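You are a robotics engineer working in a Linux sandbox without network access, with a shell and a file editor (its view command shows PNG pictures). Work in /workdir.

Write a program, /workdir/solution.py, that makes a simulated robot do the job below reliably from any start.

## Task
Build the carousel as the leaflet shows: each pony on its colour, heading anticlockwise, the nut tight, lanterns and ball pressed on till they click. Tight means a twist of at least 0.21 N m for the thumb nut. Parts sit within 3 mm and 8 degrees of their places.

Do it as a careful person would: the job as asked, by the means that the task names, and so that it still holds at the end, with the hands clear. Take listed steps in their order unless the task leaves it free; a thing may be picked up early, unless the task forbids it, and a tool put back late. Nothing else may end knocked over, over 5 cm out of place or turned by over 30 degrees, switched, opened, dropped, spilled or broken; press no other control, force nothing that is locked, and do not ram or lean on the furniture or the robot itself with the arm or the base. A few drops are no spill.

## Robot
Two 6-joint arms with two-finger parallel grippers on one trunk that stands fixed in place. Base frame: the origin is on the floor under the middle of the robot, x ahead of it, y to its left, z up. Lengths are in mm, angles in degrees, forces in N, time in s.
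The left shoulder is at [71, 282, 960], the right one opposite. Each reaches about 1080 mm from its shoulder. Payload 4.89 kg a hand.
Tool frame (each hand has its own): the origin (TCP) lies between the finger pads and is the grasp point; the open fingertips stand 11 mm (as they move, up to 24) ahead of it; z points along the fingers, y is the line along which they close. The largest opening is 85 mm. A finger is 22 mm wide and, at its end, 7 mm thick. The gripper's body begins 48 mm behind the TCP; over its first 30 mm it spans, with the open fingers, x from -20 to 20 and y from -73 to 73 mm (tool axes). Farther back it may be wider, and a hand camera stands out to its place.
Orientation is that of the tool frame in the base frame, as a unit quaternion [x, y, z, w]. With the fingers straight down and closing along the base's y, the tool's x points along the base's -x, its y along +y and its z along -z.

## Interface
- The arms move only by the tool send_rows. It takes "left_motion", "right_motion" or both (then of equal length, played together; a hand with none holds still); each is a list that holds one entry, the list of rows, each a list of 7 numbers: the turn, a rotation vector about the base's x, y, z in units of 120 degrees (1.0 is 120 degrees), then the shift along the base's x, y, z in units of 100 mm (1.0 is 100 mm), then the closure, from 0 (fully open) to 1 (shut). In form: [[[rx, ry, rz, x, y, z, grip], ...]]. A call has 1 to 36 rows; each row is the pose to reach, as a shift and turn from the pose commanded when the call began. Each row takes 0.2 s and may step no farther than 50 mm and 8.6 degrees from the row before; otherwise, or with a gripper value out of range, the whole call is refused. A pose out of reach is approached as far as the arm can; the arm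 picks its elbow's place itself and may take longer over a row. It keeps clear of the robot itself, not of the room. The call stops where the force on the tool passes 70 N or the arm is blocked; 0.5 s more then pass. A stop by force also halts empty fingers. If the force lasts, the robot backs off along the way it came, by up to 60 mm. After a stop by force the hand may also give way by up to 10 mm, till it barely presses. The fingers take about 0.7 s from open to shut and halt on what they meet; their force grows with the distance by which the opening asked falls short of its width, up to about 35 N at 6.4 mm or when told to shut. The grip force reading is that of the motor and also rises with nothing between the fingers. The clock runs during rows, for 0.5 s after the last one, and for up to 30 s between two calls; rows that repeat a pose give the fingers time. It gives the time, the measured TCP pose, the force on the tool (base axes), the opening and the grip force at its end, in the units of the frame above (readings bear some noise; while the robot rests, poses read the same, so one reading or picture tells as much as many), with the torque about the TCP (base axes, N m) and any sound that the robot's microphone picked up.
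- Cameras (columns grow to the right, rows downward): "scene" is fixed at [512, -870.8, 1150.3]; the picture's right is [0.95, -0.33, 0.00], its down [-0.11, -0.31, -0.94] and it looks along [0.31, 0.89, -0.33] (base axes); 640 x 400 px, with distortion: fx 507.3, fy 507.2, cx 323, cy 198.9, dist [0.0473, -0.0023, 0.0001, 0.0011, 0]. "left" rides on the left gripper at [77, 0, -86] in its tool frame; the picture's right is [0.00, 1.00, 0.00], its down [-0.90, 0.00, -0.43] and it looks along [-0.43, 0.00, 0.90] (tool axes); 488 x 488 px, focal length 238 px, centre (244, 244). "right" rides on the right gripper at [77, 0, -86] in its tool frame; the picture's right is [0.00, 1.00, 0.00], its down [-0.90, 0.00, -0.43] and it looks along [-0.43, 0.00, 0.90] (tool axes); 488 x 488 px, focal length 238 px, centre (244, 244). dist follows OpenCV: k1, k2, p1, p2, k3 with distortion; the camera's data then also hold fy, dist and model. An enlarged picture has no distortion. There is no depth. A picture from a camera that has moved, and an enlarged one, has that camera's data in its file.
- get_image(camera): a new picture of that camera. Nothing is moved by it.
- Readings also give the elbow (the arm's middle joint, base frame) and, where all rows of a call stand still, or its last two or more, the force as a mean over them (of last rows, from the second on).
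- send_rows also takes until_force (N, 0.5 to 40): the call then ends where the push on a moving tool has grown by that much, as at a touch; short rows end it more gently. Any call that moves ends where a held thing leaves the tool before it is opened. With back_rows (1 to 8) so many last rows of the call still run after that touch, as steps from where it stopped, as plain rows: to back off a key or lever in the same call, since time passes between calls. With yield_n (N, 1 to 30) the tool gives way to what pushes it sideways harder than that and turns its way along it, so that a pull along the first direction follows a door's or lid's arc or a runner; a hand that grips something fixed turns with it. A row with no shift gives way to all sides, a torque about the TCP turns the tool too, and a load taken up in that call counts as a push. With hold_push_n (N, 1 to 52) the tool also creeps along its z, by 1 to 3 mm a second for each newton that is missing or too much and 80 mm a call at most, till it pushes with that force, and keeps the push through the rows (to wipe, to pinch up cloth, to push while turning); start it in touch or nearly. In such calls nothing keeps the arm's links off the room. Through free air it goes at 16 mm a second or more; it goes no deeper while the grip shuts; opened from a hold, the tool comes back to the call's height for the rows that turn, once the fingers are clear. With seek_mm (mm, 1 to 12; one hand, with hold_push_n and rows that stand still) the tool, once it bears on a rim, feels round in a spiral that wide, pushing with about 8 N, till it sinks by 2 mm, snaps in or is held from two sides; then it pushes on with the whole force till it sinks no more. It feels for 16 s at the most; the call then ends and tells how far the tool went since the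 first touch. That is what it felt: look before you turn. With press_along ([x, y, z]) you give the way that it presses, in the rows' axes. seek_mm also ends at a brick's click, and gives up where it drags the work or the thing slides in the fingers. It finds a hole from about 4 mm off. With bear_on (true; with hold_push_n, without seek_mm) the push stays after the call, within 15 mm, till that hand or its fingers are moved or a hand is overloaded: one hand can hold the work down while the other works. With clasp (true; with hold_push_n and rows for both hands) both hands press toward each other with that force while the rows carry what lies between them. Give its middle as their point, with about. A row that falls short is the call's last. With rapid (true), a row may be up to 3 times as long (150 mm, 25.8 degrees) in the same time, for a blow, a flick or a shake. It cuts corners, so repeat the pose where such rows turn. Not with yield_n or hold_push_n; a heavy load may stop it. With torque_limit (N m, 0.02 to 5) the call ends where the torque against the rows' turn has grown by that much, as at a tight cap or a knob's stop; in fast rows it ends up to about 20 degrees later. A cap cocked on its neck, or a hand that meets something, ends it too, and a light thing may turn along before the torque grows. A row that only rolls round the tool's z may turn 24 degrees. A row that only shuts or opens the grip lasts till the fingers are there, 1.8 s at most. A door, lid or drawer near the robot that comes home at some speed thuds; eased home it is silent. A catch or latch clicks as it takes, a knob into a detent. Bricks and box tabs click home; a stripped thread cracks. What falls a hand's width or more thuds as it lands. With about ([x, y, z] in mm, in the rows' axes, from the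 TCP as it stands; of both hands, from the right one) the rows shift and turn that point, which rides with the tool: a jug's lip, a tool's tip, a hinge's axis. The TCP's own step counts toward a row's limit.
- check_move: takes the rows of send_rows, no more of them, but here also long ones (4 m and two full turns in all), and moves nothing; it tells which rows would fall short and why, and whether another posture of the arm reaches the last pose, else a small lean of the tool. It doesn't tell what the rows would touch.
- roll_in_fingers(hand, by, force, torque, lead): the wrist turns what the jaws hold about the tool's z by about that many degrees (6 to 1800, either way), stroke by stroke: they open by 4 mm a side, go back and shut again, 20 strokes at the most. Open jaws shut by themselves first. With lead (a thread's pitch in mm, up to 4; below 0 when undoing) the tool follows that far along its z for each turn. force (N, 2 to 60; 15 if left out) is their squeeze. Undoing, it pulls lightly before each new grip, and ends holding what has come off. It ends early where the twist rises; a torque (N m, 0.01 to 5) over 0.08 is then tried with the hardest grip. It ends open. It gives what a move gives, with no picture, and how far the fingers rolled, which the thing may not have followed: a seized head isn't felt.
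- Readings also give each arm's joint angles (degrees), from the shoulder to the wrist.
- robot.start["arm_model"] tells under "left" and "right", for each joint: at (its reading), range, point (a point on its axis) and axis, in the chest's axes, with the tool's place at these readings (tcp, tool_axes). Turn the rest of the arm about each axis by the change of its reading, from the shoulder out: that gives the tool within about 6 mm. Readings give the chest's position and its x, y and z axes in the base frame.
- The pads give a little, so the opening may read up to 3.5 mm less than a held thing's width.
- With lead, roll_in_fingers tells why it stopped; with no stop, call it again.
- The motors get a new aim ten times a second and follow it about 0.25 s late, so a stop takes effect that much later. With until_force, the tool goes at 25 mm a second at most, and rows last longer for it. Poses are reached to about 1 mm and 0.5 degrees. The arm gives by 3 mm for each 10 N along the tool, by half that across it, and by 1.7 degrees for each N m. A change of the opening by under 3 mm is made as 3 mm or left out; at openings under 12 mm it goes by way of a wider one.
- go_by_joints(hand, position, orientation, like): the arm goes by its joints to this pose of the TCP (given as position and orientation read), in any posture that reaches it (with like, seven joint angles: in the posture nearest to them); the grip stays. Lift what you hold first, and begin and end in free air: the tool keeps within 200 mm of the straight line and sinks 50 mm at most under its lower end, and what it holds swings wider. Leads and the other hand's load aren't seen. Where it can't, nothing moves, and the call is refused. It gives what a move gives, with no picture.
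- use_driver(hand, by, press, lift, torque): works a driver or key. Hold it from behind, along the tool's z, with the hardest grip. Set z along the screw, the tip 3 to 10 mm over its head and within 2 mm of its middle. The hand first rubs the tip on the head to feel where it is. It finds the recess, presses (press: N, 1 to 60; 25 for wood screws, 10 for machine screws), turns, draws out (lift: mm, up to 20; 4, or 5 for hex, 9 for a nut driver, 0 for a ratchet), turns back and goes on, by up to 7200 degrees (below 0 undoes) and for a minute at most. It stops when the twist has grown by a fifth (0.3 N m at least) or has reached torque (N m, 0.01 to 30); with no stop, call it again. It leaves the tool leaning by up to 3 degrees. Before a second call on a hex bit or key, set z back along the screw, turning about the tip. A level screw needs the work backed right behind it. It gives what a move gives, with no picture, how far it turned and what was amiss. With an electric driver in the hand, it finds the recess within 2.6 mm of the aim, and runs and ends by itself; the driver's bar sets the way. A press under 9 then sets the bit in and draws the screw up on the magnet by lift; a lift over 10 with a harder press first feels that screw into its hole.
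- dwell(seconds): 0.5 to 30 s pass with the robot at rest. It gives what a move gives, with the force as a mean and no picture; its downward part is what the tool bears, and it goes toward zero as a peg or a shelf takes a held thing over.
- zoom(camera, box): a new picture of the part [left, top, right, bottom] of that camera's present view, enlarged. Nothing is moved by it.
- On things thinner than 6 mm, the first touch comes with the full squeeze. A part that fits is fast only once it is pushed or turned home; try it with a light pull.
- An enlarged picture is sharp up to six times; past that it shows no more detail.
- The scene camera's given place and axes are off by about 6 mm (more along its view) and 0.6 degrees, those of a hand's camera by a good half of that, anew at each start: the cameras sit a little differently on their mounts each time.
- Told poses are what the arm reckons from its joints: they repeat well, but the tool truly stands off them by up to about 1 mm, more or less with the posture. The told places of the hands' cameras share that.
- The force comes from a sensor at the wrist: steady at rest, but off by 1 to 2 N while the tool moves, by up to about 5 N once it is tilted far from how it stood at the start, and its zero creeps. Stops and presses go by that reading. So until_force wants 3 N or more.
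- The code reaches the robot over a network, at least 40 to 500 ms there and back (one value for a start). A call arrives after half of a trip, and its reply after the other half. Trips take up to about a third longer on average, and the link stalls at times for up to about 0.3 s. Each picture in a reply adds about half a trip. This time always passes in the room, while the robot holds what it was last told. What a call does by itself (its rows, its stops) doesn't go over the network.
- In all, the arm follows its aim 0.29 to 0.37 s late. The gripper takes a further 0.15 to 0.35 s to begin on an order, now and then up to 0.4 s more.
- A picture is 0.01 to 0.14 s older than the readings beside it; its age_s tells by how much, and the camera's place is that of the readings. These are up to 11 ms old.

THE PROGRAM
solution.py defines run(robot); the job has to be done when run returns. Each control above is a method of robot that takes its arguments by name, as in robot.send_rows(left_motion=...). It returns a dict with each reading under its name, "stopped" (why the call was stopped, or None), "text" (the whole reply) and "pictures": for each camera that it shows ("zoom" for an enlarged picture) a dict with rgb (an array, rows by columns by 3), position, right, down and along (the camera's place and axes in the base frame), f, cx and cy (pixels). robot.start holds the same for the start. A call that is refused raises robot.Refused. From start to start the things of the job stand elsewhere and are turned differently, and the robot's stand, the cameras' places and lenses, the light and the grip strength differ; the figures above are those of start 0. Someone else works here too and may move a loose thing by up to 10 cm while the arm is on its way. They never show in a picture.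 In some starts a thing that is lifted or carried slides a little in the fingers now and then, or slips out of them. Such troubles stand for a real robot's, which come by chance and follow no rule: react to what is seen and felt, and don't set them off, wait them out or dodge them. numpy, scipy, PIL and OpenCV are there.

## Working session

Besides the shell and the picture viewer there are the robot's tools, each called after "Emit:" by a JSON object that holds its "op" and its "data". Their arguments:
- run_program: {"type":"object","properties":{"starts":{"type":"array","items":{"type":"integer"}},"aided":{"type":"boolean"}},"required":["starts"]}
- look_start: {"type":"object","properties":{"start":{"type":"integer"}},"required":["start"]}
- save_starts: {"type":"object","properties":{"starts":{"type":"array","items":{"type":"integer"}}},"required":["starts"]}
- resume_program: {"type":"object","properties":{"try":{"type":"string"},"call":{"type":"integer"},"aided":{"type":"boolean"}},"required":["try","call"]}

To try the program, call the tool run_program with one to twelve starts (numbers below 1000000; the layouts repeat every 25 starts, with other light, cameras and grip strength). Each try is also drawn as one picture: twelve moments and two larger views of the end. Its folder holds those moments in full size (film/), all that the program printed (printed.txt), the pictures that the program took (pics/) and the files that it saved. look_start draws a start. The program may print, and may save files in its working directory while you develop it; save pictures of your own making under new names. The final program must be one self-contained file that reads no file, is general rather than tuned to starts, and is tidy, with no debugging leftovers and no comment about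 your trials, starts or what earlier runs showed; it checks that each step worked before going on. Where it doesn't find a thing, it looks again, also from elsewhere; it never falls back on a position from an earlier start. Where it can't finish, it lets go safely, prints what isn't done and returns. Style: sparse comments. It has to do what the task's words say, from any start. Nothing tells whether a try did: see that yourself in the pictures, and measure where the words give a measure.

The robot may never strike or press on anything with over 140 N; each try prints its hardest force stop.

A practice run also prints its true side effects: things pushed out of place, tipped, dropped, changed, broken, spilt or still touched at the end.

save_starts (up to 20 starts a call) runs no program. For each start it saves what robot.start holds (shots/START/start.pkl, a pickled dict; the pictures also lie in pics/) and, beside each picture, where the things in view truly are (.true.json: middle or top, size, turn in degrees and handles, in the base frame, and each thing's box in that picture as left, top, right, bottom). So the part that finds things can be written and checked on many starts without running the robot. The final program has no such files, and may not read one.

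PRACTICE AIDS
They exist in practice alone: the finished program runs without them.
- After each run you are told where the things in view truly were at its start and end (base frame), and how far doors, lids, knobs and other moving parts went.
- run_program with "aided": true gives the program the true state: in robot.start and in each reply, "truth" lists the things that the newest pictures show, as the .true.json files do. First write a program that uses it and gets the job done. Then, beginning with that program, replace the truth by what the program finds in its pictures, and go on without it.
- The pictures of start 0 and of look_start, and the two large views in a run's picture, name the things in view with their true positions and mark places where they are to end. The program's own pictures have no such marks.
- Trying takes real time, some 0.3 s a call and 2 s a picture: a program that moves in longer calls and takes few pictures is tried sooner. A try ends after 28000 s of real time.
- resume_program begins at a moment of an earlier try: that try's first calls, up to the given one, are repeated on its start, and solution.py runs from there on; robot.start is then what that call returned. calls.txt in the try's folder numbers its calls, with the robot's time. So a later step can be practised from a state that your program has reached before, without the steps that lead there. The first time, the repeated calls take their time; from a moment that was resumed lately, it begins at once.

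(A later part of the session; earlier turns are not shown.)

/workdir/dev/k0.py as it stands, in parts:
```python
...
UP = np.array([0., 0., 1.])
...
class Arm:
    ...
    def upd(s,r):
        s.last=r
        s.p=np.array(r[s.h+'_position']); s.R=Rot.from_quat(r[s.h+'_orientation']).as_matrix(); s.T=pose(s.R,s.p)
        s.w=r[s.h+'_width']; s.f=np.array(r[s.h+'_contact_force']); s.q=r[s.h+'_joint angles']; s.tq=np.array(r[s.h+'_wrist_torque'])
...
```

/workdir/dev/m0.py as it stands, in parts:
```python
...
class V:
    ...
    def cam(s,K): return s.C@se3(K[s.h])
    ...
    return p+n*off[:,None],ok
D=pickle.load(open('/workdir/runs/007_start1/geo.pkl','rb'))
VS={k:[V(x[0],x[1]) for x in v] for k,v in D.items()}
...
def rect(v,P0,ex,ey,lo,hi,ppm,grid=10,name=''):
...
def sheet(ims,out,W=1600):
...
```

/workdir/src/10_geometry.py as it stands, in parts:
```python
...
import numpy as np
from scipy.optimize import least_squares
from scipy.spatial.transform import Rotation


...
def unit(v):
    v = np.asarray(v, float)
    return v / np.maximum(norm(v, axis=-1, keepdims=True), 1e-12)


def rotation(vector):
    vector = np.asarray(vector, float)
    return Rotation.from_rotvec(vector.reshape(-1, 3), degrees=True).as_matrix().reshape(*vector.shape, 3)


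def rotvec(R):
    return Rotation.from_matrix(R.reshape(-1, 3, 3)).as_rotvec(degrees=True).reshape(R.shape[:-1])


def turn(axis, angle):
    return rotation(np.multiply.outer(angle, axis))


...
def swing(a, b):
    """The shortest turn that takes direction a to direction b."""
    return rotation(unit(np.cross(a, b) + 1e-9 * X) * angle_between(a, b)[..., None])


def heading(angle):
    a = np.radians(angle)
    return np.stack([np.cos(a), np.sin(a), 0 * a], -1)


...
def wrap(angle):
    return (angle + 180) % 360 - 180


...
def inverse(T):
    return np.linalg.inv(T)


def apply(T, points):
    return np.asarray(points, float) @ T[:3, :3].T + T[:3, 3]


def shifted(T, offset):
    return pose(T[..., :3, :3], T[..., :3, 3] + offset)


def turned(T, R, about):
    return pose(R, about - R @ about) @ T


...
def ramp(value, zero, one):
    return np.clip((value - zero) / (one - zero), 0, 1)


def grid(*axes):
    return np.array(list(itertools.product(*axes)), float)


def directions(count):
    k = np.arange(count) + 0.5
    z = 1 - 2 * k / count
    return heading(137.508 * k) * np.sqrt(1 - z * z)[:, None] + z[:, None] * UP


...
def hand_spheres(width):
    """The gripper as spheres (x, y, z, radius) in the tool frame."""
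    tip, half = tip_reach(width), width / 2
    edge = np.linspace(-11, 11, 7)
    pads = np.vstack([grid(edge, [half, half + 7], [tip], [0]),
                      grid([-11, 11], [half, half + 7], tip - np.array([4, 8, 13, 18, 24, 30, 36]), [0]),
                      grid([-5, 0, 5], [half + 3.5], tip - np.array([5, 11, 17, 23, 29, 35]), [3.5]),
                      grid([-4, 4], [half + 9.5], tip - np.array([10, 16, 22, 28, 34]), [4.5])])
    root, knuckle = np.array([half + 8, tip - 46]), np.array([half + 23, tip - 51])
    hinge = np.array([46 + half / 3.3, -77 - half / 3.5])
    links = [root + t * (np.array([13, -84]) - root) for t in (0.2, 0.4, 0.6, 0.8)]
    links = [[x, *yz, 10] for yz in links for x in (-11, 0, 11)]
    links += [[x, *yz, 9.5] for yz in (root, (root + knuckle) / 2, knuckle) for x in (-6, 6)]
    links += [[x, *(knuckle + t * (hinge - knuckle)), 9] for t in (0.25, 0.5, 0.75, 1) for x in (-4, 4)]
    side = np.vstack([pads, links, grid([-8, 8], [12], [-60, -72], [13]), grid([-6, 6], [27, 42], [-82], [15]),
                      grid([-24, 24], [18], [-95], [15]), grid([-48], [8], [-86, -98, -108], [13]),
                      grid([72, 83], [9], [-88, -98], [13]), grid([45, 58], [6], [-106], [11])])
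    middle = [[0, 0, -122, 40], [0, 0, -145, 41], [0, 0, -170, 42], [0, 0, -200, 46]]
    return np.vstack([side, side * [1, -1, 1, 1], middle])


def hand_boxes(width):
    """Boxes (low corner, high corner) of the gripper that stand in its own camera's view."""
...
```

View /tmp/a.png

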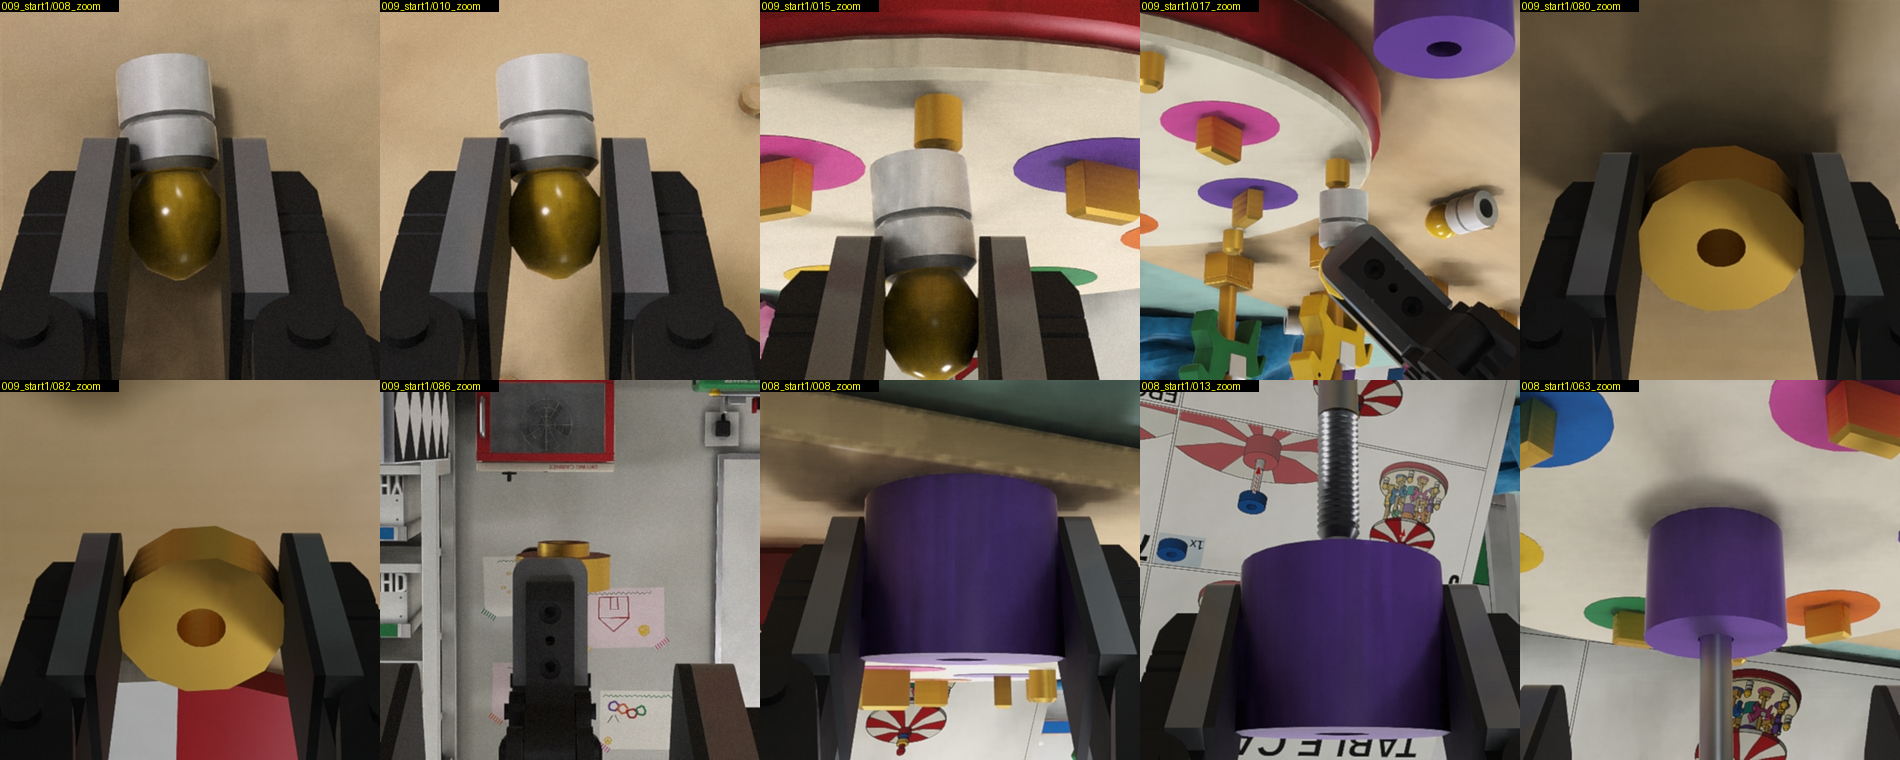

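View /tmp/b.png

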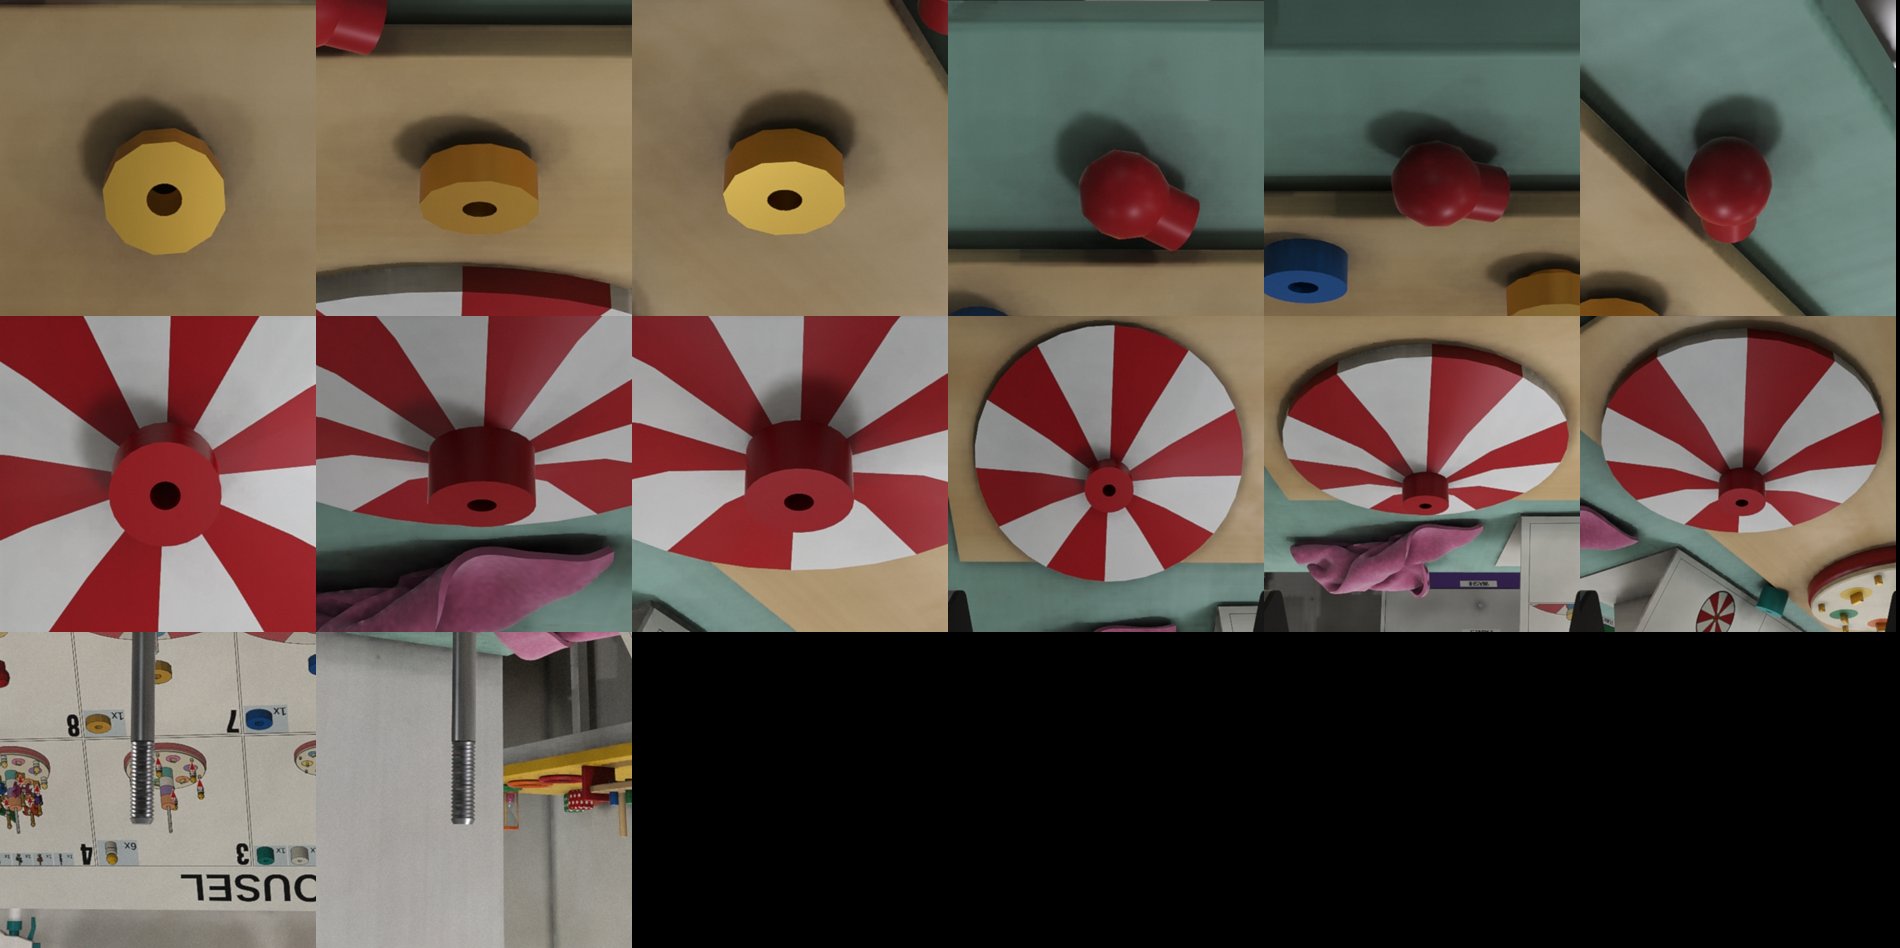

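```bash
cd /workdir && python3 - <<'E'
s=open('src/10_geometry.py').read()
s=s.replace("hinge = np.array([46 + half / 3.3, -77 - half / 3.5])","hinge = np.array([61, -64 - 0.28 * width])")
s=s.replace("grid([-48], [8], [-86, -98, -108], [13]),","grid([-48], [8], [-86, -98, -110], [13]),")
s=s.replace("grid([72, 83], [9], [-88, -98], [13]), grid([45, 58], [6], [-106], [11])])","grid([72, 86], [9], [-88, -102], [13]), grid([45, 58], [6], [-106], [11]),\n                      grid([-22, 0, 22], [26], [-114], [12])])")
s=s.replace("from scipy.optimize import least_squares\n","from scipy.optimize import least_squares\nfrom scipy.spatial import ConvexHull\n")
open('src/10_geometry.py','w').write(s)
E
cat > build.sh <<'E'
#!/bin/sh
# build.sh [extra files...]  -> solution.py
cd /workdir
python3 - "$@" <<'P'
import sys,glob
parts=[open(f).read().strip('\n') for f in sorted(glob.glob('src/*.py'))+sys.argv[1:]]
open('solution.py','w').write('\n\n\n'.join(parts)+'\n')
P
E
chmod +x build.sh
cat > /tmp/t.py <<'E'
import sys; sys.path.insert(0,'dev')
from m0 import *
ims=[]
def tri(key,uvs):
    A=np.zeros((3,3));b=np.zeros(3)
    for v,u in zip(VS[key],uvs):
        C=v.cam(K); d=unit(C[:3,:3]@np.r_[(np.array(u)*488/316-v.c)/v.f,1]); M=np.eye(3)-np.outer(d,d); A+=M;b+=M@C[:3,3]
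    return np.linalg.solve(A,b)
h=tri('hub',[(165,495-316),(482-316,505-316),(798-632,502-316)]); print('hub top',h)
n=tri('nut',[(164,199),(479-316,209),(785-632,200)]); print('nut top',n)
b=tri('ball',[(1123-948,194),(1436-1264,183),(1728-1580,181)]); print('ball',b)
v=VS['canopy'][1]; ims.append(rect(v,[h[0],h[1],751],[0,-1,0],[0,0,1],(-110,-10),(110,60),7,name='canopy'))
v=VS['hub'][1]; ims.append(rect(v,[h[0],h[1],751],[0,-1,0],[0,0,1],(-25,15),(25,60),10,5,name='hub'))
v=VS['nut'][1]; ims.append(rect(v,[n[0],n[1],751],[0,-1,0],[0,0,1],(-20,-5),(20,25),12,5,name='nut'))
v=VS['ball'][1]; ims.append(rect(v,b,[0,1,0],[0.5,0,.866],(-20,-20),(25,20),12,5,name='ball'))
sheet(ims,'/tmp/a.png',1600)
E
python3 /tmp/t.py
```

```text
hub top [ 852.73864963 -260.53684154  796.75461211]
nut top [ 683.89100442 -252.57922605  764.86763986]
ball [ 620.79585643 -290.03596787  750.3140895 ]
```

View /tmp/a.png

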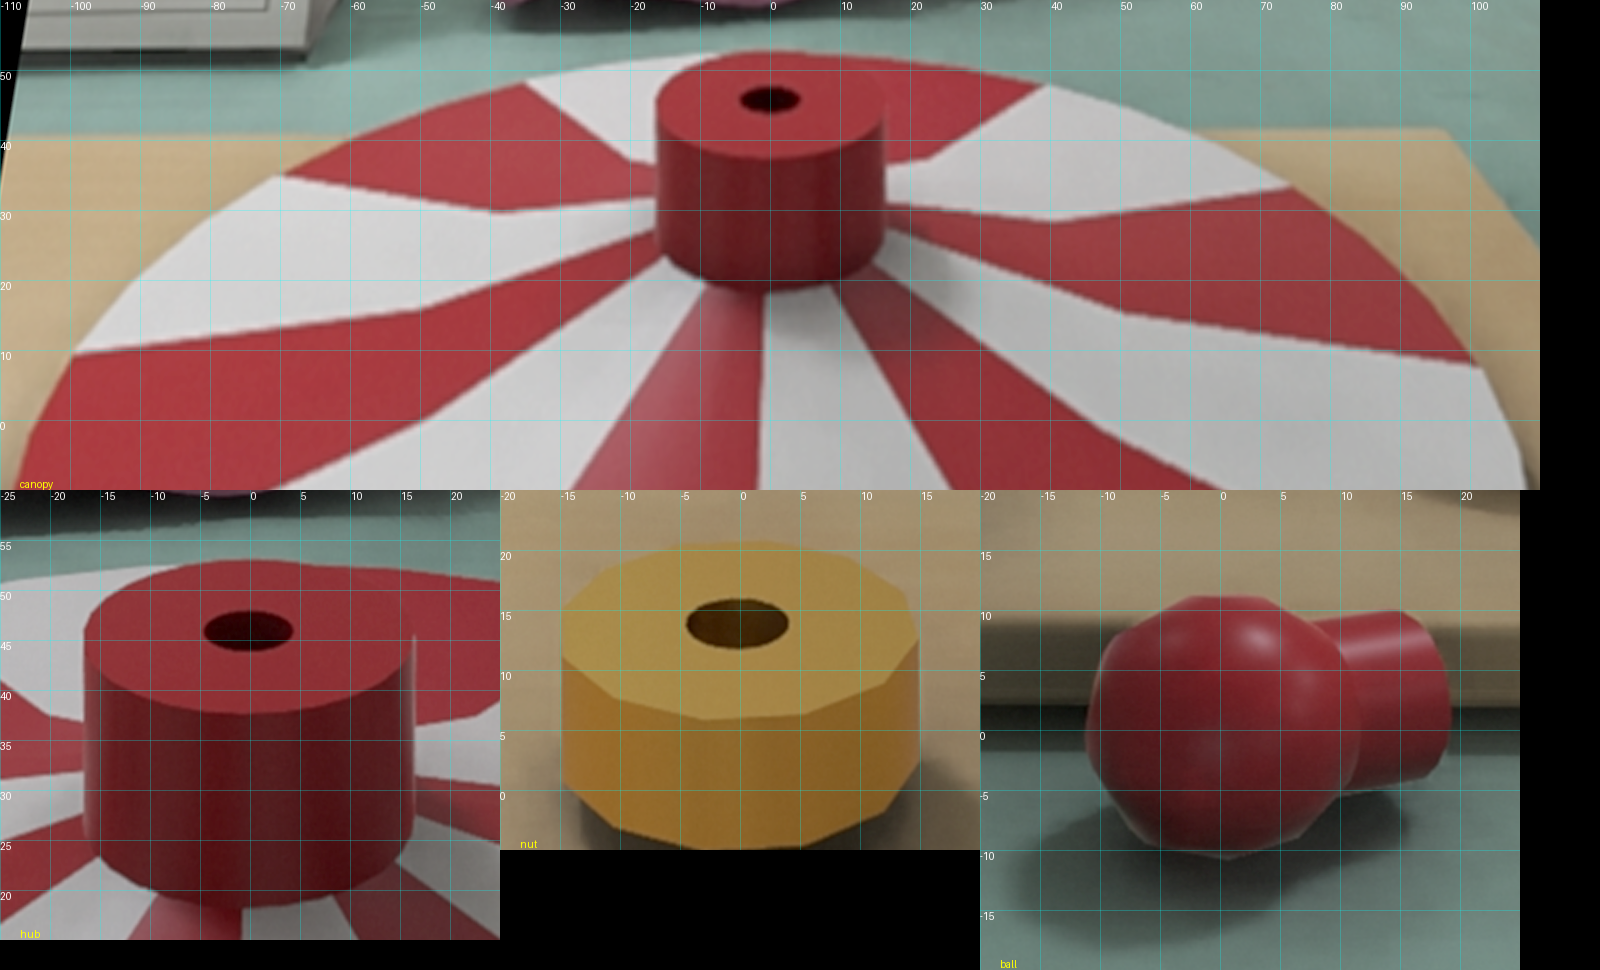

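```bash
cd /workdir && cat > src/20_parts.py <<'E'
# ---------------------------------------------------------------- solids

def lathe(*profile, sides=32):
    ring = heading(np.arange(sides) * 360 / sides)
    return np.vstack([r * ring + z * UP for r, z in profile])


def globe(radius, height, stretch=1.0):
    angles = np.radians(np.linspace(0, 180, 11))
    return lathe(*zip(radius * np.sin(angles), height - stretch * radius * np.cos(angles)), sides=20)


def slab(outline, thickness):
    return np.array([[x, y, z] for x, z in outline for y in (-thickness / 2, thickness / 2)])


def block(low, high):
    return grid(*zip(low, high))


class Piece:
    """A convex lump of one colour. Trust tells how closely its edges match the real thing's."""

    def __init__(self, colour, points, trust=1.0):
        self.colour, self.points, self.trust = colour, points, trust
        faces = np.unique(ConvexHull(points).equations[:, :3].round(4), axis=0)
        self.normals = unit(np.vstack([faces, directions(40)]))
        self.offsets = (points @ self.normals.T).max(0)
        self.centre = (points.min(0) + points.max(0)) / 2
        self.radius = norm(points - self.centre, axis=1).max()

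    def distance(self, points):
        return (points @ self.normals.T - self.offsets).max(-1)

    def entry(self, origin, rays):
        slope = rays @ self.normals.T
        t = (self.offsets - self.normals @ origin) / np.where(slope == 0, 1e-12, slope)
        first, last = np.where(slope < 0, t, 0).max(1), np.where(slope < 0, np.inf, t).min(1)
        return np.where(first < last, first, np.inf)


class Thing:
    """Pieces that move together, alone or riding on a carrier."""

    def __init__(self, name, pieces):
        self.name, self.pieces = name, pieces
        self.points = np.vstack([piece.points for piece in pieces])
        self.centre = (self.points.min(0) + self.points.max(0)) / 2
        self.radius = norm(self.points - self.centre, axis=1).max()
        self.carrier, self.local = None, None

    @property
    def pose(self):
        return self.local if self.carrier is None else self.carrier.pose @ self.local

    @property
    def middle(self):
        return apply(self.pose, self.centre)

    def put(self, local, carrier=None):
        self.local, self.carrier = local, carrier
        return self

    def gaps(self, centres, radii, beyond):
        """The room between spheres and this thing; it is not worked out where it exceeds `beyond`."""
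        T = self.pose
        gaps = np.full(len(centres), float(beyond))
        near = np.flatnonzero(norm(centres - self.middle, axis=1) - radii < self.radius + beyond)
        local = (centres[near] - T[:3, 3]) @ T[:3, :3]
        for piece in self.pieces if len(near) else []:
            close = norm(local - piece.centre, axis=1) - radii[near] < piece.radius + beyond
            index = near[close]
            gaps[index] = np.minimum(gaps[index], piece.distance(local[close]) - radii[index])
        return gaps


def cast(origin, rays, things):
    """How far each ray goes, and the piece that it ends on."""
    depth, struck = np.full(len(rays), np.inf), np.full(len(rays), None)

    def passing(centre, radius, aims):
        return centre @ centre - np.maximum(aims @ centre, 0) ** 2 < radius ** 2

    for thing in things:
        T = thing.pose
        near = np.flatnonzero(passing(thing.middle - origin, thing.radius, rays))
        start, aims = (origin - T[:3, 3]) @ T[:3, :3], rays[near] @ T[:3, :3]
        for piece in thing.pieces if len(near) else []:
            close = passing(piece.centre - start, piece.radius, aims)
            t, index = piece.entry(start, aims[close]), near[close]
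            first = t < depth[index]
            depth[index[first]], struck[index[first]] = t[first], piece
    return depth, struck


# ---------------------------------------------------------------- the kit, as the leaflet shows it

DRUMS = ['teal', 'white', 'purple', 'orange']
SPOTS = {'green': 0, 'orange': 60, 'purple': 120, 'pink': 180, 'blue': 240, 'yellow': 300}
STUDS = range(30, 360, 60)
SPOT_RING, STUD_RING = 66.0, 92.0
DECK_HEIGHT, BOARD_HEIGHT, ROD_LENGTH, STUD_HEIGHT, TENON_HEIGHT = 26.0, 11.0, 194.0, 9.0, 10.0


def around(angle, radius):
    return pose(turn(UP, angle), radius * heading(angle))


def hole(radius, height, facing=1):
    return Piece('hole', lathe((radius, height), (radius, height + 0.05 * facing), sides=20))


def any_axis(count, lowest=-1):
    axes = directions(count)
    axes = np.vstack([UP, axes[axes[:, 2] >= lowest]])
    return swing(UP, axes)


class Part(Thing):
    """A loose part. It is known by the colour of its first piece, and gripped `width` wide in the heights `band`."""

    def __init__(self, name, pieces, width, band, postures, reversible=False, keyed=False):
        super().__init__(name, pieces)
        self.width, self.band, self.postures = width, band, postures
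        self.reversible, self.keyed = reversible, keyed
        self.height = self.points[:, 2].max()


def ring(name, colour, width, height):
    pieces = [Piece(colour, lathe((width / 2, 0), (width / 2, height))), hole(4.5, height), hole(4.5, 0, -1)]
    return Part(name, pieces, width, (0, height), any_axis(110, -0.05), reversible=True)


def lantern():
    pieces = [Piece('yellow', globe(6.8, 26, 1.2), 0.5), Piece('white', lathe((8, 0), (8, 17.5), (5, 20))),
              hole(4.3, 0, -1)]
    return Part('lantern', pieces, 16, (0, 17.5), any_axis(110))


def pony(colour):
    outlines = [[(-21, 58), (-15, 61.7), (6, 61.5), (16.5, 54), (12, 45), (-19.5, 45)],
                [(5, 61), (10, 72.5), (17.5, 77.5), (20, 72), (16.5, 54)],
                [(17.5, 77.5), (27, 63), (25.5, 60.5), (18, 63.3), (14, 70)],
                [(20, 42.5), (18, 32.5), (13, 33), (10, 47), (16, 53)],
                [(-11, 45), (-17, 31), (-22, 31.3), (-20, 52)], [(-28, 49), (-25, 48.5), (-20, 56), (-23, 59.5)]]
    pieces = [Piece(colour, slab(outline, 11), 0.6) for outline in outlines]
    pieces += [Piece('white', block([-10, -6, 52], [3.5, 6, 62.2]), 0.3),
               Piece('gold', block([-11, -7.5, 0], [11, 7.5, 16])),
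               Piece('gold', lathe((4.3, 16), (4.3, 94), sides=16)), Piece('gold', globe(6, 98), 0.5)]
    yaws = turn(UP, np.arange(0, 360, 15.0))
    postures = np.vstack([yaws, yaws @ turn(X, 90), yaws @ turn(X, -90)])
    return Part(colour + ' pony', pieces, 12, (95, 101), postures, keyed=True)


def canopy():
    pieces = [Piece('red', lathe((16.5, 20), (16.5, 46))), hole(4.5, 46)]
    for k in range(12):
        edges = heading(30.0 * k + np.array([0, 15, 30]))
        for profile in [(101, 0), (101, 5), (51, 14), (51, 0)], [(51, 0), (51, 14), (16, 27), (16, 0)]:
            points = np.vstack([r * edges + z * UP for r, z in profile])
            pieces.append(Piece('red' if k % 2 else 'white', points, 0.5))
    return Part('canopy', pieces, 33, (30, 46), turn(UP, np.arange(0, 60, 10.0)))


def nut():
    pieces = [Piece('gold', lathe((15, 3), (15, 14)), 0.7), Piece('gold', lathe((8, 0), (8, 3))),
              hole(4.3, 14), hole(4.3, 0, -1)]
    return Part('nut', pieces, 30, (3, 14), any_axis(110))


def ball():
    pieces = [Piece('red', globe(11, 17), 0.7), Piece('red', lathe((7, 0), (7, 10))), hole(4.3, 0, -1)]
    return Part('ball', pieces, 22, (13, 21), any_axis(110))


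def deck():
    pieces = [Piece(colour, apply(around(angle, SPOT_RING), lathe((18, 0), (18, 0.2))))
              for colour, angle in SPOTS.items()]
    pieces += [Piece('gold', apply(around(angle, SPOT_RING), block([-3.5, -7, 0], [3.5, 7, TENON_HEIGHT])), 0.7)
               for angle in SPOTS.values()]
    stud = lathe((4, 0), (4, STUD_HEIGHT - 1.2), (2.8, STUD_HEIGHT), sides=16)
    pieces += [Piece('gold', apply(around(angle, STUD_RING), stud)) for angle in STUDS]
    pieces += [Piece('cream', lathe((102, -6), (102, 0), sides=48), 0.15),
               Piece('red', lathe((105, -DECK_HEIGHT), (105, -8), (103, -6), sides=48), 0.15),
               Piece('steel', lathe((4, 0), (4, ROD_LENGTH), sides=12), 0)]
    return Thing('deck', pieces)


def gripper(width):
    return Thing('gripper', [Piece('black', block(*box), 0) for box in hand_boxes(width)])
E
cat > src/30_vision.py <<'E'
# ---------------------------------------------------------------- seeing

# hue, its spread, least and most saturation
PALETTE = {'red': (356, 12, 0.5, 2), 'orange': (20, 9, 0.62, 2), 'gold': (40, 10, 0.58, 2), 'yellow': (49, 9, 0.58, 2),
           'green': (143, 18, 0.45, 2), 'teal': (178, 13, 0.52, 2), 'blue': (214, 13, 0.45, 2),
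           'purple': (268, 20, 0.33, 2), 'pink': (326, 13, 0.42, 2), 'wood': (35, 10, 0.26, 0.56),
           'white': (0, 180, -1, 0.11), 'cream': (0, 180, -1, 0.24)}
CREAM = np.array([1.04, 1.01, 0.92])


def hsv(rgb):
    return cv2.cvtColor(rgb.reshape(1, -1, 3), cv2.COLOR_RGB2HSV).reshape(rgb.shape)


def likeness(colours, name):
    """From 0 to 1: how well HSV values match a named colour."""
    hue, spread, least, most = PALETTE[name]
    h, s, v = np.moveaxis(colours, -1, 0)
    lit = ramp(v, 0.03, 0.08) if least > 0 else ramp(v, 0.16, 0.3)
    return (ramp(abs(wrap(h - hue)), spread + 4, spread - 2) * ramp(s, least - 0.05, least + 0.05)
            * ramp(s, most + 0.04, most - 0.04) * lit)


class Lens:
    """What has been learnt of a hand's camera: how it sits on its mount, and its colour cast."""

    def __init__(self):
        self.offset, self.balance = np.eye(4), np.ones(3)


class View:
    def __init__(self, picture, lens, width):
        axes = np.array([picture['right'], picture['down'], picture['along']]).T
        self.told = pose(Rotation.from_matrix(axes).as_matrix(), picture['position'])
        self.rgb = cv2.GaussianBlur(picture['rgb'].astype(np.float32) / 255, (0, 0), 0.7)
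        self.focal, self.middle = picture['f'], np.array([picture['cx'], picture['cy']]) - 0.5
        self.lens, self.hand = lens, gripper(width).put(self.told @ inverse(CAMERA))

    @property
    def pose(self):
        return self.told @ self.lens.offset

    @property
    def eye(self):
        return self.pose[:3, 3]

    def local(self, points):
        C = self.pose
        return (points - C[:3, 3]) @ C[:3, :3]

    def project(self, points):
        p = self.local(points)
        return self.middle + self.focal * p[..., :2] / np.maximum(p[..., 2:], 1e-3)

    def rays(self, pixels):
        p = (pixels - self.middle) / self.focal
        return unit(np.concatenate([p, np.ones_like(p[..., :1])], -1) @ self.pose[:3, :3].T)

    def on_level(self, pixels, height):
        rays = self.rays(pixels)
        return self.eye + rays * ((height - self.eye[2]) / np.minimum(rays[..., 2], -1e-3))[..., None]

    def holds(self, pixels, margin=1):
        return np.all((pixels >= margin) & (pixels <= len(self.rgb) - 1 - margin), -1)

    def sample(self, pixels):
        at = pixels.astype(np.float32).reshape(len(pixels), -1, 2)
        rgb = cv2.remap(self.rgb, at[..., 0], at[..., 1], cv2.INTER_LINEAR, borderMode=cv2.BORDER_REPLICATE)
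        return (rgb.reshape(*pixels.shape[:-1], 3) * self.lens.balance).astype(np.float32)

    def blobs(self, colour, others=()):
        """Middles and areas, in pixels, of the patches of a colour that the other things do not account for."""
        colours = hsv((self.rgb * self.lens.balance).astype(np.float32))
        mask = cv2.morphologyEx((likeness(colours, colour) > 0.5).astype(np.uint8), cv2.MORPH_OPEN, np.ones((3, 3)))
        for thing in others:
            for piece in thing.pieces:
                points = apply(thing.pose, piece.points)
                if piece.colour in (colour, 'paper') or {colour, piece.colour} <= {'gold', 'yellow', 'orange'}:
                    if self.local(points)[:, 2].min() > 10:
                        hull = cv2.convexHull(self.project(points).astype(np.int32))
                        cv2.fillConvexPoly(mask, hull, 0)
                        cv2.polylines(mask, [hull], True, 0, 5)
        _, _, stats, middles = cv2.connectedComponentsWithStats(mask)
        return middles[1:], stats[1:, cv2.CC_STAT_AREA]


class Outline:
    """Points along the edges that a thing shows in a view, and where the picture has them."""

    def __init__(self, view, thing, others):
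        self.view, T = view, thing.pose
        spacing = np.clip(thing.radius / 18, 1, 2.5)
        points, normals, pieces = [np.zeros((0, 3))], [np.zeros((0, 2))], []
        for piece in thing.pieces:
            corners = apply(T, piece.points)
            depths = view.local(corners)[:, 2]
            if piece.trust and depths.min() > 10:
                pixels = view.project(corners)
                a = cv2.convexHull(pixels.astype(np.float32), returnPoints=False)[:, 0]
                b = np.roll(a, -1)
                lengths = norm(pixels[b] - pixels[a], axis=1)
                ends = np.cumsum(lengths)
                along = np.arange(0, ends[-1], spacing * view.focal / depths.mean())
                k = np.searchsorted(ends, along, 'right')
                points.append(corners[b[k]] + (corners[a[k]] - corners[b[k]]) * ((ends[k] - along) / lengths[k])[:, None])
                normals.append(unit(pixels[b[k]] - pixels[a[k]])[:, ::-1] * [1, -1])
                pieces += [piece] * len(k)
        points, normals, pieces = np.vstack(points), np.vstack(normals), np.array(pieces, object)
        pixels, scale = view.project(points), view.focal / view.local(points)[:, 2]
        colours, far = np.array([piece.colour for piece in pieces]), norm(points - view.eye, axis=1)
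        step, things = 0.4 * scale[:, None] * normals, [thing, view.hand, *others]
        _, inside = cast(view.eye, view.rays(pixels - step), things)
        depth, outside = cast(view.eye, view.rays(pixels + step), things)
        behind = np.array([piece.colour if piece else '' for piece in outside])
        keep = view.holds(pixels, 3) & (inside == pieces) & (behind != colours) & (depth > far - 3)
        self.share = keep.sum() / max(np.sum(cast(view.eye, view.rays(pixels + step), [thing])[1] == np.array(None)), 1)
        self.local = apply(inverse(T), points[keep])
        self.pixels, self.normals, self.scale, self.colours = pixels[keep], normals[keep], scale[keep], colours[keep]
        self.trust = np.array([piece.trust for piece in pieces[keep]]) * spacing

    def search(self, reach):
        """Looks along each normal, `reach` mm either way, for the edge of the right colour."""
        self.found, self.strength = self.pixels, np.zeros(len(self.pixels))
        if not len(self.pixels):
            return self
        steps = np.arange(-17, 18)
        stride = np.maximum(reach * self.scale / 12, 0.5)[:, None] * self.normals
        line = self.pixels[:, None] + stride[:, None] * steps[:, None]
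        aside = self.normals[:, None, ::-1] * [1, -1] * np.maximum(0.25 * self.scale, 0.7)[:, None, None]
        rgb = sum(self.view.sample(line + k * aside) for k in (-1, 0, 1)) / 3
        colours, tone = hsv(rgb), np.sqrt(rgb)
        slope = norm(tone[:, 6:-4] - tone[:, 4:-6], axis=2)
        rise = norm(tone[:, 8:-2] - tone[:, 2:-8], axis=2)
        fits = np.zeros_like(slope)
        for name in set(self.colours):
            rows = self.colours == name
            if name == 'hole':
                value = colours[rows, :, 2] + 0.02
                fits[rows] = ramp(value[:, 8:-2] / value[:, 2:-8], 1.1, 1.7)
            else:
                like = likeness(colours[rows], name)
                within, beyond = (like[:, 2:-8] + like[:, :-10]) / 2, (like[:, 8:-2] + like[:, 10:]) / 2
                fits[rows] = (0.05 + 0.95 * within) * (1 - 0.75 * beyond)
        peak = np.pad((slope[:, 1:-1] >= slope[:, 2:]) & (slope[:, 1:-1] > slope[:, :-2]), ((0, 0), (1, 1)))
        merit = peak * fits * ramp(rise, 0.015, 0.09) * self.view.holds(line[:, 5:-5], 2)
        rows = np.arange(len(merit))
        best = np.argmax(merit * np.sqrt(slope) * np.exp(-(steps[5:-5] / 11) ** 2), 1).clip(1, 23)
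        a, b, c = (slope[rows, best + k] for k in (-1, 0, 1))
        exact = best - 12 + np.clip(0.5 * (a - c) / np.minimum(a - 2 * b + c, -1e-6), -0.5, 0.5)
        self.found, self.strength = self.pixels + exact[:, None] * stride, merit[rows, best]
        return self

    def misses(self, T):
        """How far, in mm, the edges found lie outside those of the thing at pose T."""
        return np.sum((self.found - self.view.project(apply(T, self.local))) * self.normals, 1) / self.scale

    def slopes(self, T, pivot):
        points = apply(T, self.local)
        p = self.view.local(points)
        pull = np.column_stack([self.normals, -np.sum(self.normals * p[:, :2], 1) / p[:, 2]]) @ self.view.pose[:3, :3].T
        return np.hstack([pull, np.radians(np.cross(points - pivot, pull))])

    def agreement(self, T):
        return self.strength * np.exp(-(self.misses(T) / (0.6 + 1 / self.scale)) ** 2)


def fit(views, thing, others, spread, reaches, frame=np.eye(3), floor=None):
    """Moves a thing till its edges lie on those in the views. Returns the share of them that agree.

    `spread` is how far it may be off, in three shifts and three turns along the axes of `frame`;
    `floor` is the height at which it rests, and how sure that is.
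    """
    guess, T, axes = thing.pose, thing.pose, np.kron(np.eye(2), frame)
    stiffness = axes @ np.diag(np.asarray(spread, float) ** -2) @ axes.T
    for reach in reaches:
        outlines = [Outline(view, thing.put(T), others).search(reach) for view in views]
        for _ in range(4):
            pivot = apply(T, thing.centre)
            H = stiffness.copy()
            g = stiffness @ np.r_[apply(guess, thing.centre) - pivot, rotvec(guess[:3, :3] @ T[:3, :3].T)]
            for outline in outlines:
                J, miss = outline.slopes(T, pivot), outline.misses(T)
                noise = np.hypot(0.2 * reach, 0.3 / outline.scale)
                weight = 0.2 * outline.strength * outline.trust / noise ** 2 / (1 + (miss / (2.5 * noise)) ** 2) ** 2
                H, g = H + J.T @ (J * weight[:, None]), g + J.T @ (miss * weight)
            if floor:
                H[2, 2] += floor[1] ** -2
                g[2] += (floor[0] - apply(T, thing.points)[:, 2].min()) / floor[1] ** 2
            step = np.linalg.solve(H, g)
            T = shifted(turned(T, rotation(step[3:]), pivot), step[:3])
    thing.put(T)
    shown = sum(outline.trust.sum() for outline in outlines)
    agreed = sum(outline.agreement(T) @ outline.trust for outline in outlines)
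    return agreed / (shown + 10)


def guesses(view, thing, others, near, within, postures, count=3):
    """Poses at about the height of `near`, and `within` mm of it, in which the thing best covers its colours."""
    far = norm(near - view.eye)
    aim = swing(view.pose[:3, 2], unit(near - view.eye)) @ view.pose[:3, :3]
    cell = thing.radius / 20
    half = 22 + int(within / cell)
    steps = np.arange(-half, half + 1) * cell / far
    rays = unit(np.dstack([*np.meshgrid(steps, steps), np.ones((len(steps),) * 2)]) @ aim.T)
    pixels = view.project(view.eye + rays)
    colours = hsv(view.sample(pixels))
    depth, struck = cast(view.eye, rays.reshape(-1, 3), [view.hand, *others])
    known = np.array([piece.colour if piece else '' for piece in struck]).reshape(rays.shape[:2])
    clear = view.holds(pixels) & (depth.reshape(known.shape) > far - 0.5 * thing.radius)
    names = sorted({piece.colour for piece in thing.pieces} & set(PALETTE))
    evidence = [np.where(clear & (known != name), 2 * likeness(colours, name) - 1, -0.1).astype(np.float32)
                for name in names]
    results = []
    for R in postures:
        labels = np.zeros((45, 45), np.uint8)
        for piece in sorted(thing.pieces, key=lambda piece: R[2] @ piece.centre):
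            if piece.colour in names:
                p = (piece.points - thing.centre) @ (R.T @ aim) + far * UP
                corners = (22 + p[:, :2] / p[:, 2:] * far / cell) * 16
                cv2.fillConvexPoly(labels, cv2.convexHull(corners.astype(np.int32)), names.index(piece.colour) + 1, shift=4)
        score = sum(cv2.matchTemplate(layer, (labels == k + 1).astype(np.float32), cv2.TM_CCORR)
                    for k, layer in enumerate(evidence))
        _, best, _, (column, row) = cv2.minMaxLoc(score)
        results.append((best, R, rays[row + 22, column + 22]))
    chosen = []
    for best, R, ray in sorted(results, key=lambda result: -result[0]):
        if best > 0 and len(chosen) < count and all(norm(rotvec(R @ T[:3, :3].T)) > 28 for T in chosen):
            chosen.append(pose(R, view.eye + far * ray - R @ thing.centre))
    return chosen
E
./build.sh && cat > dev/v0.py <<'E'
import sys,pickle,time; sys.path.insert(0,'/workdir')
import glob
for _f in sorted(glob.glob('/workdir/src/*.py')): exec(compile(open(_f).read(),_f,'exec'))
from PIL import Image,ImageDraw
np.set_printoptions(precision=2,suppress=True,linewidth=170)
def se3(v): return pose(rotation(v[3:]),v[:3])
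def sheet(ims,out='/tmp/a.png',W=1900):
    x=y=h=0; pos=[]
    for i in ims:
        if x+i.width>W: x=0;y+=h;h=0
        pos.append((x,y)); x+=i.width; h=max(h,i.height)
    M=Image.new('RGB',(W if y else x,y+h))
    for i,p in zip(ims,pos): M.paste(i,p)
    M.save(out)
def overlay(view,things,others=(),size=470,crop=False,name='',reach=1.0,found=True):
    rgb=(np.clip(view.rgb*view.lens.balance,0,1)**0.8*255).astype(np.uint8)
    os_=[Outline(view,t,[o for o in list(others)+list(things) if o is not t]).search(reach) for t in things]
    box=(0,0,len(rgb),len(rgb))
    if crop:
        p=np.vstack([view.project(apply(t.pose,t.points)) for t in things]).clip(0,len(rgb)); c=(p.min(0)+p.max(0))/2; h=max((p.max(0)-p.min(0)).max()/2*(1.25 if crop is True else crop),12)
        box=(int(c[0]-h),int(c[1]-h),int(c[0]-h)+int(2*h),int(c[1]-h)+int(2*h))
    k=size/(box[2]-box[0]); im=Image.fromarray(rgb).crop(box).resize((size,size),Image.BICUBIC); d=ImageDraw.Draw(im)
    for t,o in zip(things,os_):
        ag=o.agreement(t.pose) if len(o.pixels) else []
        for p,a in zip(o.pixels,ag):
            x,y=(p+.5-box[:2])*k; d.rectangle([x-.5,y-.5,x+.5,y+.5],fill=(0,255,0) if a>.5 else (255,255,0) if a>.15 else (255,0,255))
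    d.text((3,3),name,fill=(255,255,255),stroke_width=1,stroke_fill=(0,0,0))
    return im
def loadpic(path):
    import json
    j=json.load(open(path[:-4]+'.json')); j['rgb']=np.array(Image.open(path).convert('RGB')); return j
K1={'left':np.array([0.61,1.,-4.88,-0.12,0.55,-0.6]),'right':np.array([-2.04,-3.2,0.06,0.13,-0.06,-0.24])}
def lenses1():
    L={}
    for h in K1: L[h]=Lens(); L[h].offset=se3(K1[h])
    return L
def residuals(views,thing,others=()):
    out={}
    for v in views:
        o=Outline(v,thing,others).search(1.2); m=o.misses(thing.pose)
        for c,l,x,s in zip(o.colours,o.local,m,o.strength):
            if s>.3: out.setdefault(c,[]).append(x)
    return {str(c):(len(x),round(float(np.median(x)),2),round(float(np.std(x)),2)) for c,x in out.items()}
E
cat runs/009_start1/pics/008_zoom.json; cat > /tmp/t.py <<'E'
exec(open('/workdir/dev/v0.py').read())
D=pickle.load(open('runs/007_start1/geo.pkl','rb')); L=lenses1()
VS={k:[View(x[1],L[x[0]],85) for x in v] for k,v in D.items()}
ims=[]
for key,th,p in [('nut',nut(),(684,-252.5,758)),('ball',ball(),(621,-288,751)),('collar',ring('c','blue',26,10),(666,-329,756)),('canopy',canopy(),(853,-261,774)),('lantern',lantern(),(701,368,759)),('drum',ring('c','purple',36,28),(660,25,765))]:
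    vs=VS[key]; t=time.time()
    G=guesses(vs[0],th,[],np.array(p,float),25,th.postures); t1=time.time()-t
    R=[]
    for g in G:
        th.put(g); q=fit(vs,th,[],[8,8,8,20,20,20],[5,3,1.5,1]); R.append((q,th.pose))
    q,T=max(R,key=lambda r:r[0]); th.put(T)
    print(key,round(t1,2),round(time.time()-t,2),np.array([r[0] for r in R]),'mid',th.middle,'axis',T[:3,2],'low',apply(T,th.points)[:,2].min().round(2),residuals(vs,th))
    ims+=[overlay(v,[th],crop=True,name=key,size=316) for v in vs[:3]]
sheet(ims)
E
python3 /tmp/t.py
```

```text
{"position": [683.5, 388.1, 892.3], "right": [-0.7538, -0.657, 0.0046], "down": [-0.6201, 0.7092, -0.3355], "along": [0.2173, -0.2558, -0.942], "f": 1094.0, "cx": 248.6, "cy": 69.1, "age_s": 0.051}nut 0.02 0.14 [0.32 0.26 0.48] mid [ 684.4  -252.56  759.75] axis [ 0.09  0.02 -1.  ] low 751.35 {'gold': (231, -0.07, 0.39), 'hole': (48, -0.03, 0.56)}
ball 0.02 0.11 [0.59 0.4  0.39] mid [ 622.72 -286.65  750.59] axis [-0.47 -0.88  0.06] low 739.85 {'red': (217, 0.11, 0.37)}
collar 0.01 0.11 [0.73 0.3  0.73] mid [ 665.82 -328.68  756.04] axis [-0. -0.  1.] low 750.98 {'blue': (195, 0.04, 0.21), 'hole': (74, -0.08, 0.11)}
canopy 0.01 0.33 [0.63 0.62] mid [ 852.15 -260.74  776.57] axis [-0.01 -0.    1.  ] low 752.1 {'red': (815, -0.17, 0.69), 'hole': (29, -0.42, 1.31), 'white': (781, 0.39, 0.59)}Traceback (most recent call last):
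  File "/tmp/t.py", line 11, in <module>
    q,T=max(R,key=lambda r:r[0]); th.put(T)
        ~~~^^^^^^^^^^^^^^^^^^^^^
ValueError: max() iterable argument is empty
```

View /tmp/a.png

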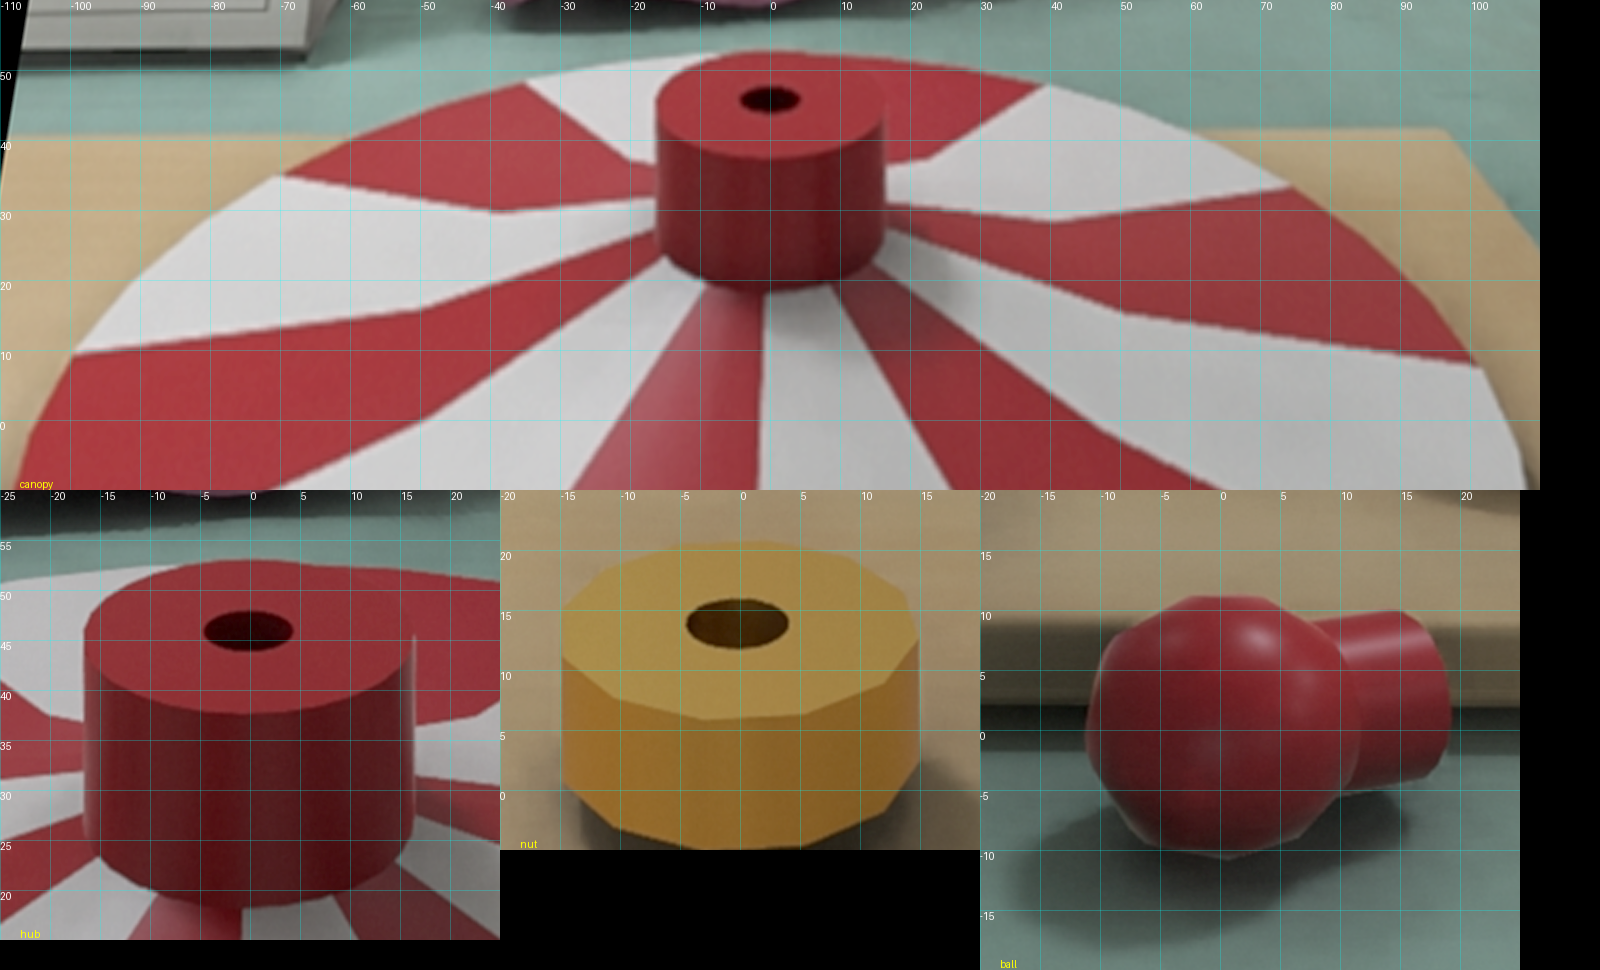

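```bash
cd /workdir && cat > /tmp/t.py <<'E'
exec(open('/workdir/dev/v0.py').read())
D=pickle.load(open('runs/007_start1/geo.pkl','rb')); L=lenses1()
VS={k:[View(x[1],L[x[0]],85) for x in v] for k,v in D.items()}
ims=[]
VS['canopy']=VS['canopy'][:2]+VS['hub'][1:]+VS['canopy'][2:]
for key,th,z in [('nut',nut(),758),('ball',ball(),751),('collar',ring('c','blue',26,10),756),('canopy',canopy(),774),('lantern',lantern(),759),('drum',ring('c','purple',36,28),765),('pony',pony('yellow'),803)]:
    vs=VS[key]; t=time.time(); p=vs[0].on_level(np.array([244.,244]),z)
    G=guesses(vs[0],th,[],np.array(p,float),25,th.postures); t1=time.time()-t
    R=[]
    for g in G:
        th.put(g); q=fit(vs,th,[],[8,8,8,20,20,20],[5,3,1.5,1]); R.append((q,th.pose))
    q,T=max(R,key=lambda r:r[0]); th.put(T)
    print(key,round(t1,2),round(time.time()-t,2),np.array([r[0] for r in R]),'mid',th.middle,'axis',T[:3,2],'low',apply(T,th.points)[:,2].min().round(2),residuals(vs,th))
    if key not in('collar','drum'): ims+=[overlay(v,[th],crop=1.1,name=key,size=380) for v in vs[:3]]
sheet(ims)
E
python3 /tmp/t.py
```

```text
nut 0.01 0.12 [0.32 0.27 0.48] mid [ 684.28 -252.56  759.99] axis [ 0.08  0.02 -1.  ] low 751.76 {'gold': (233, -0.1, 0.35), 'hole': (40, -0.02, 0.51)}
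ball 0.01 0.1 [0.6  0.39 0.59] mid [ 622.63 -286.79  750.66] axis [-0.47 -0.88  0.06] low 739.86 {'red': (217, 0.11, 0.36)}
collar 0.01 0.09 [0.31 0.73 0.73] mid [ 665.82 -328.68  756.04] axis [ 0. -0.  1.] low 750.97 {'blue': (200, 0.03, 0.26), 'hole': (74, -0.08, 0.11)}
canopy 0.01 0.51 [0.61 0.61] mid [ 852.28 -260.66  775.95] axis [-0.02 -0.    1.  ] low 751.03 {'red': (1016, -0.11, 0.65), 'hole': (38, -0.34, 1.02), 'white': (984, 0.39, 0.63)}
lantern 0.02 0.13 [0.26 0.3  0.14] mid [750.03 209.84 759.83] axis [0.96 0.3  0.01] low 751.64 {'yellow': (29, 0.3, 0.44), 'white': (20, -0.84, 0.18), 'hole': (18, -0.0, 0.06)}Traceback (most recent call last):
  File "/tmp/t.py", line 12, in <module>
    q,T=max(R,key=lambda r:r[0]); th.put(T)
        ~~~^^^^^^^^^^^^^^^^^^^^^
ValueError: max() iterable argument is empty
```

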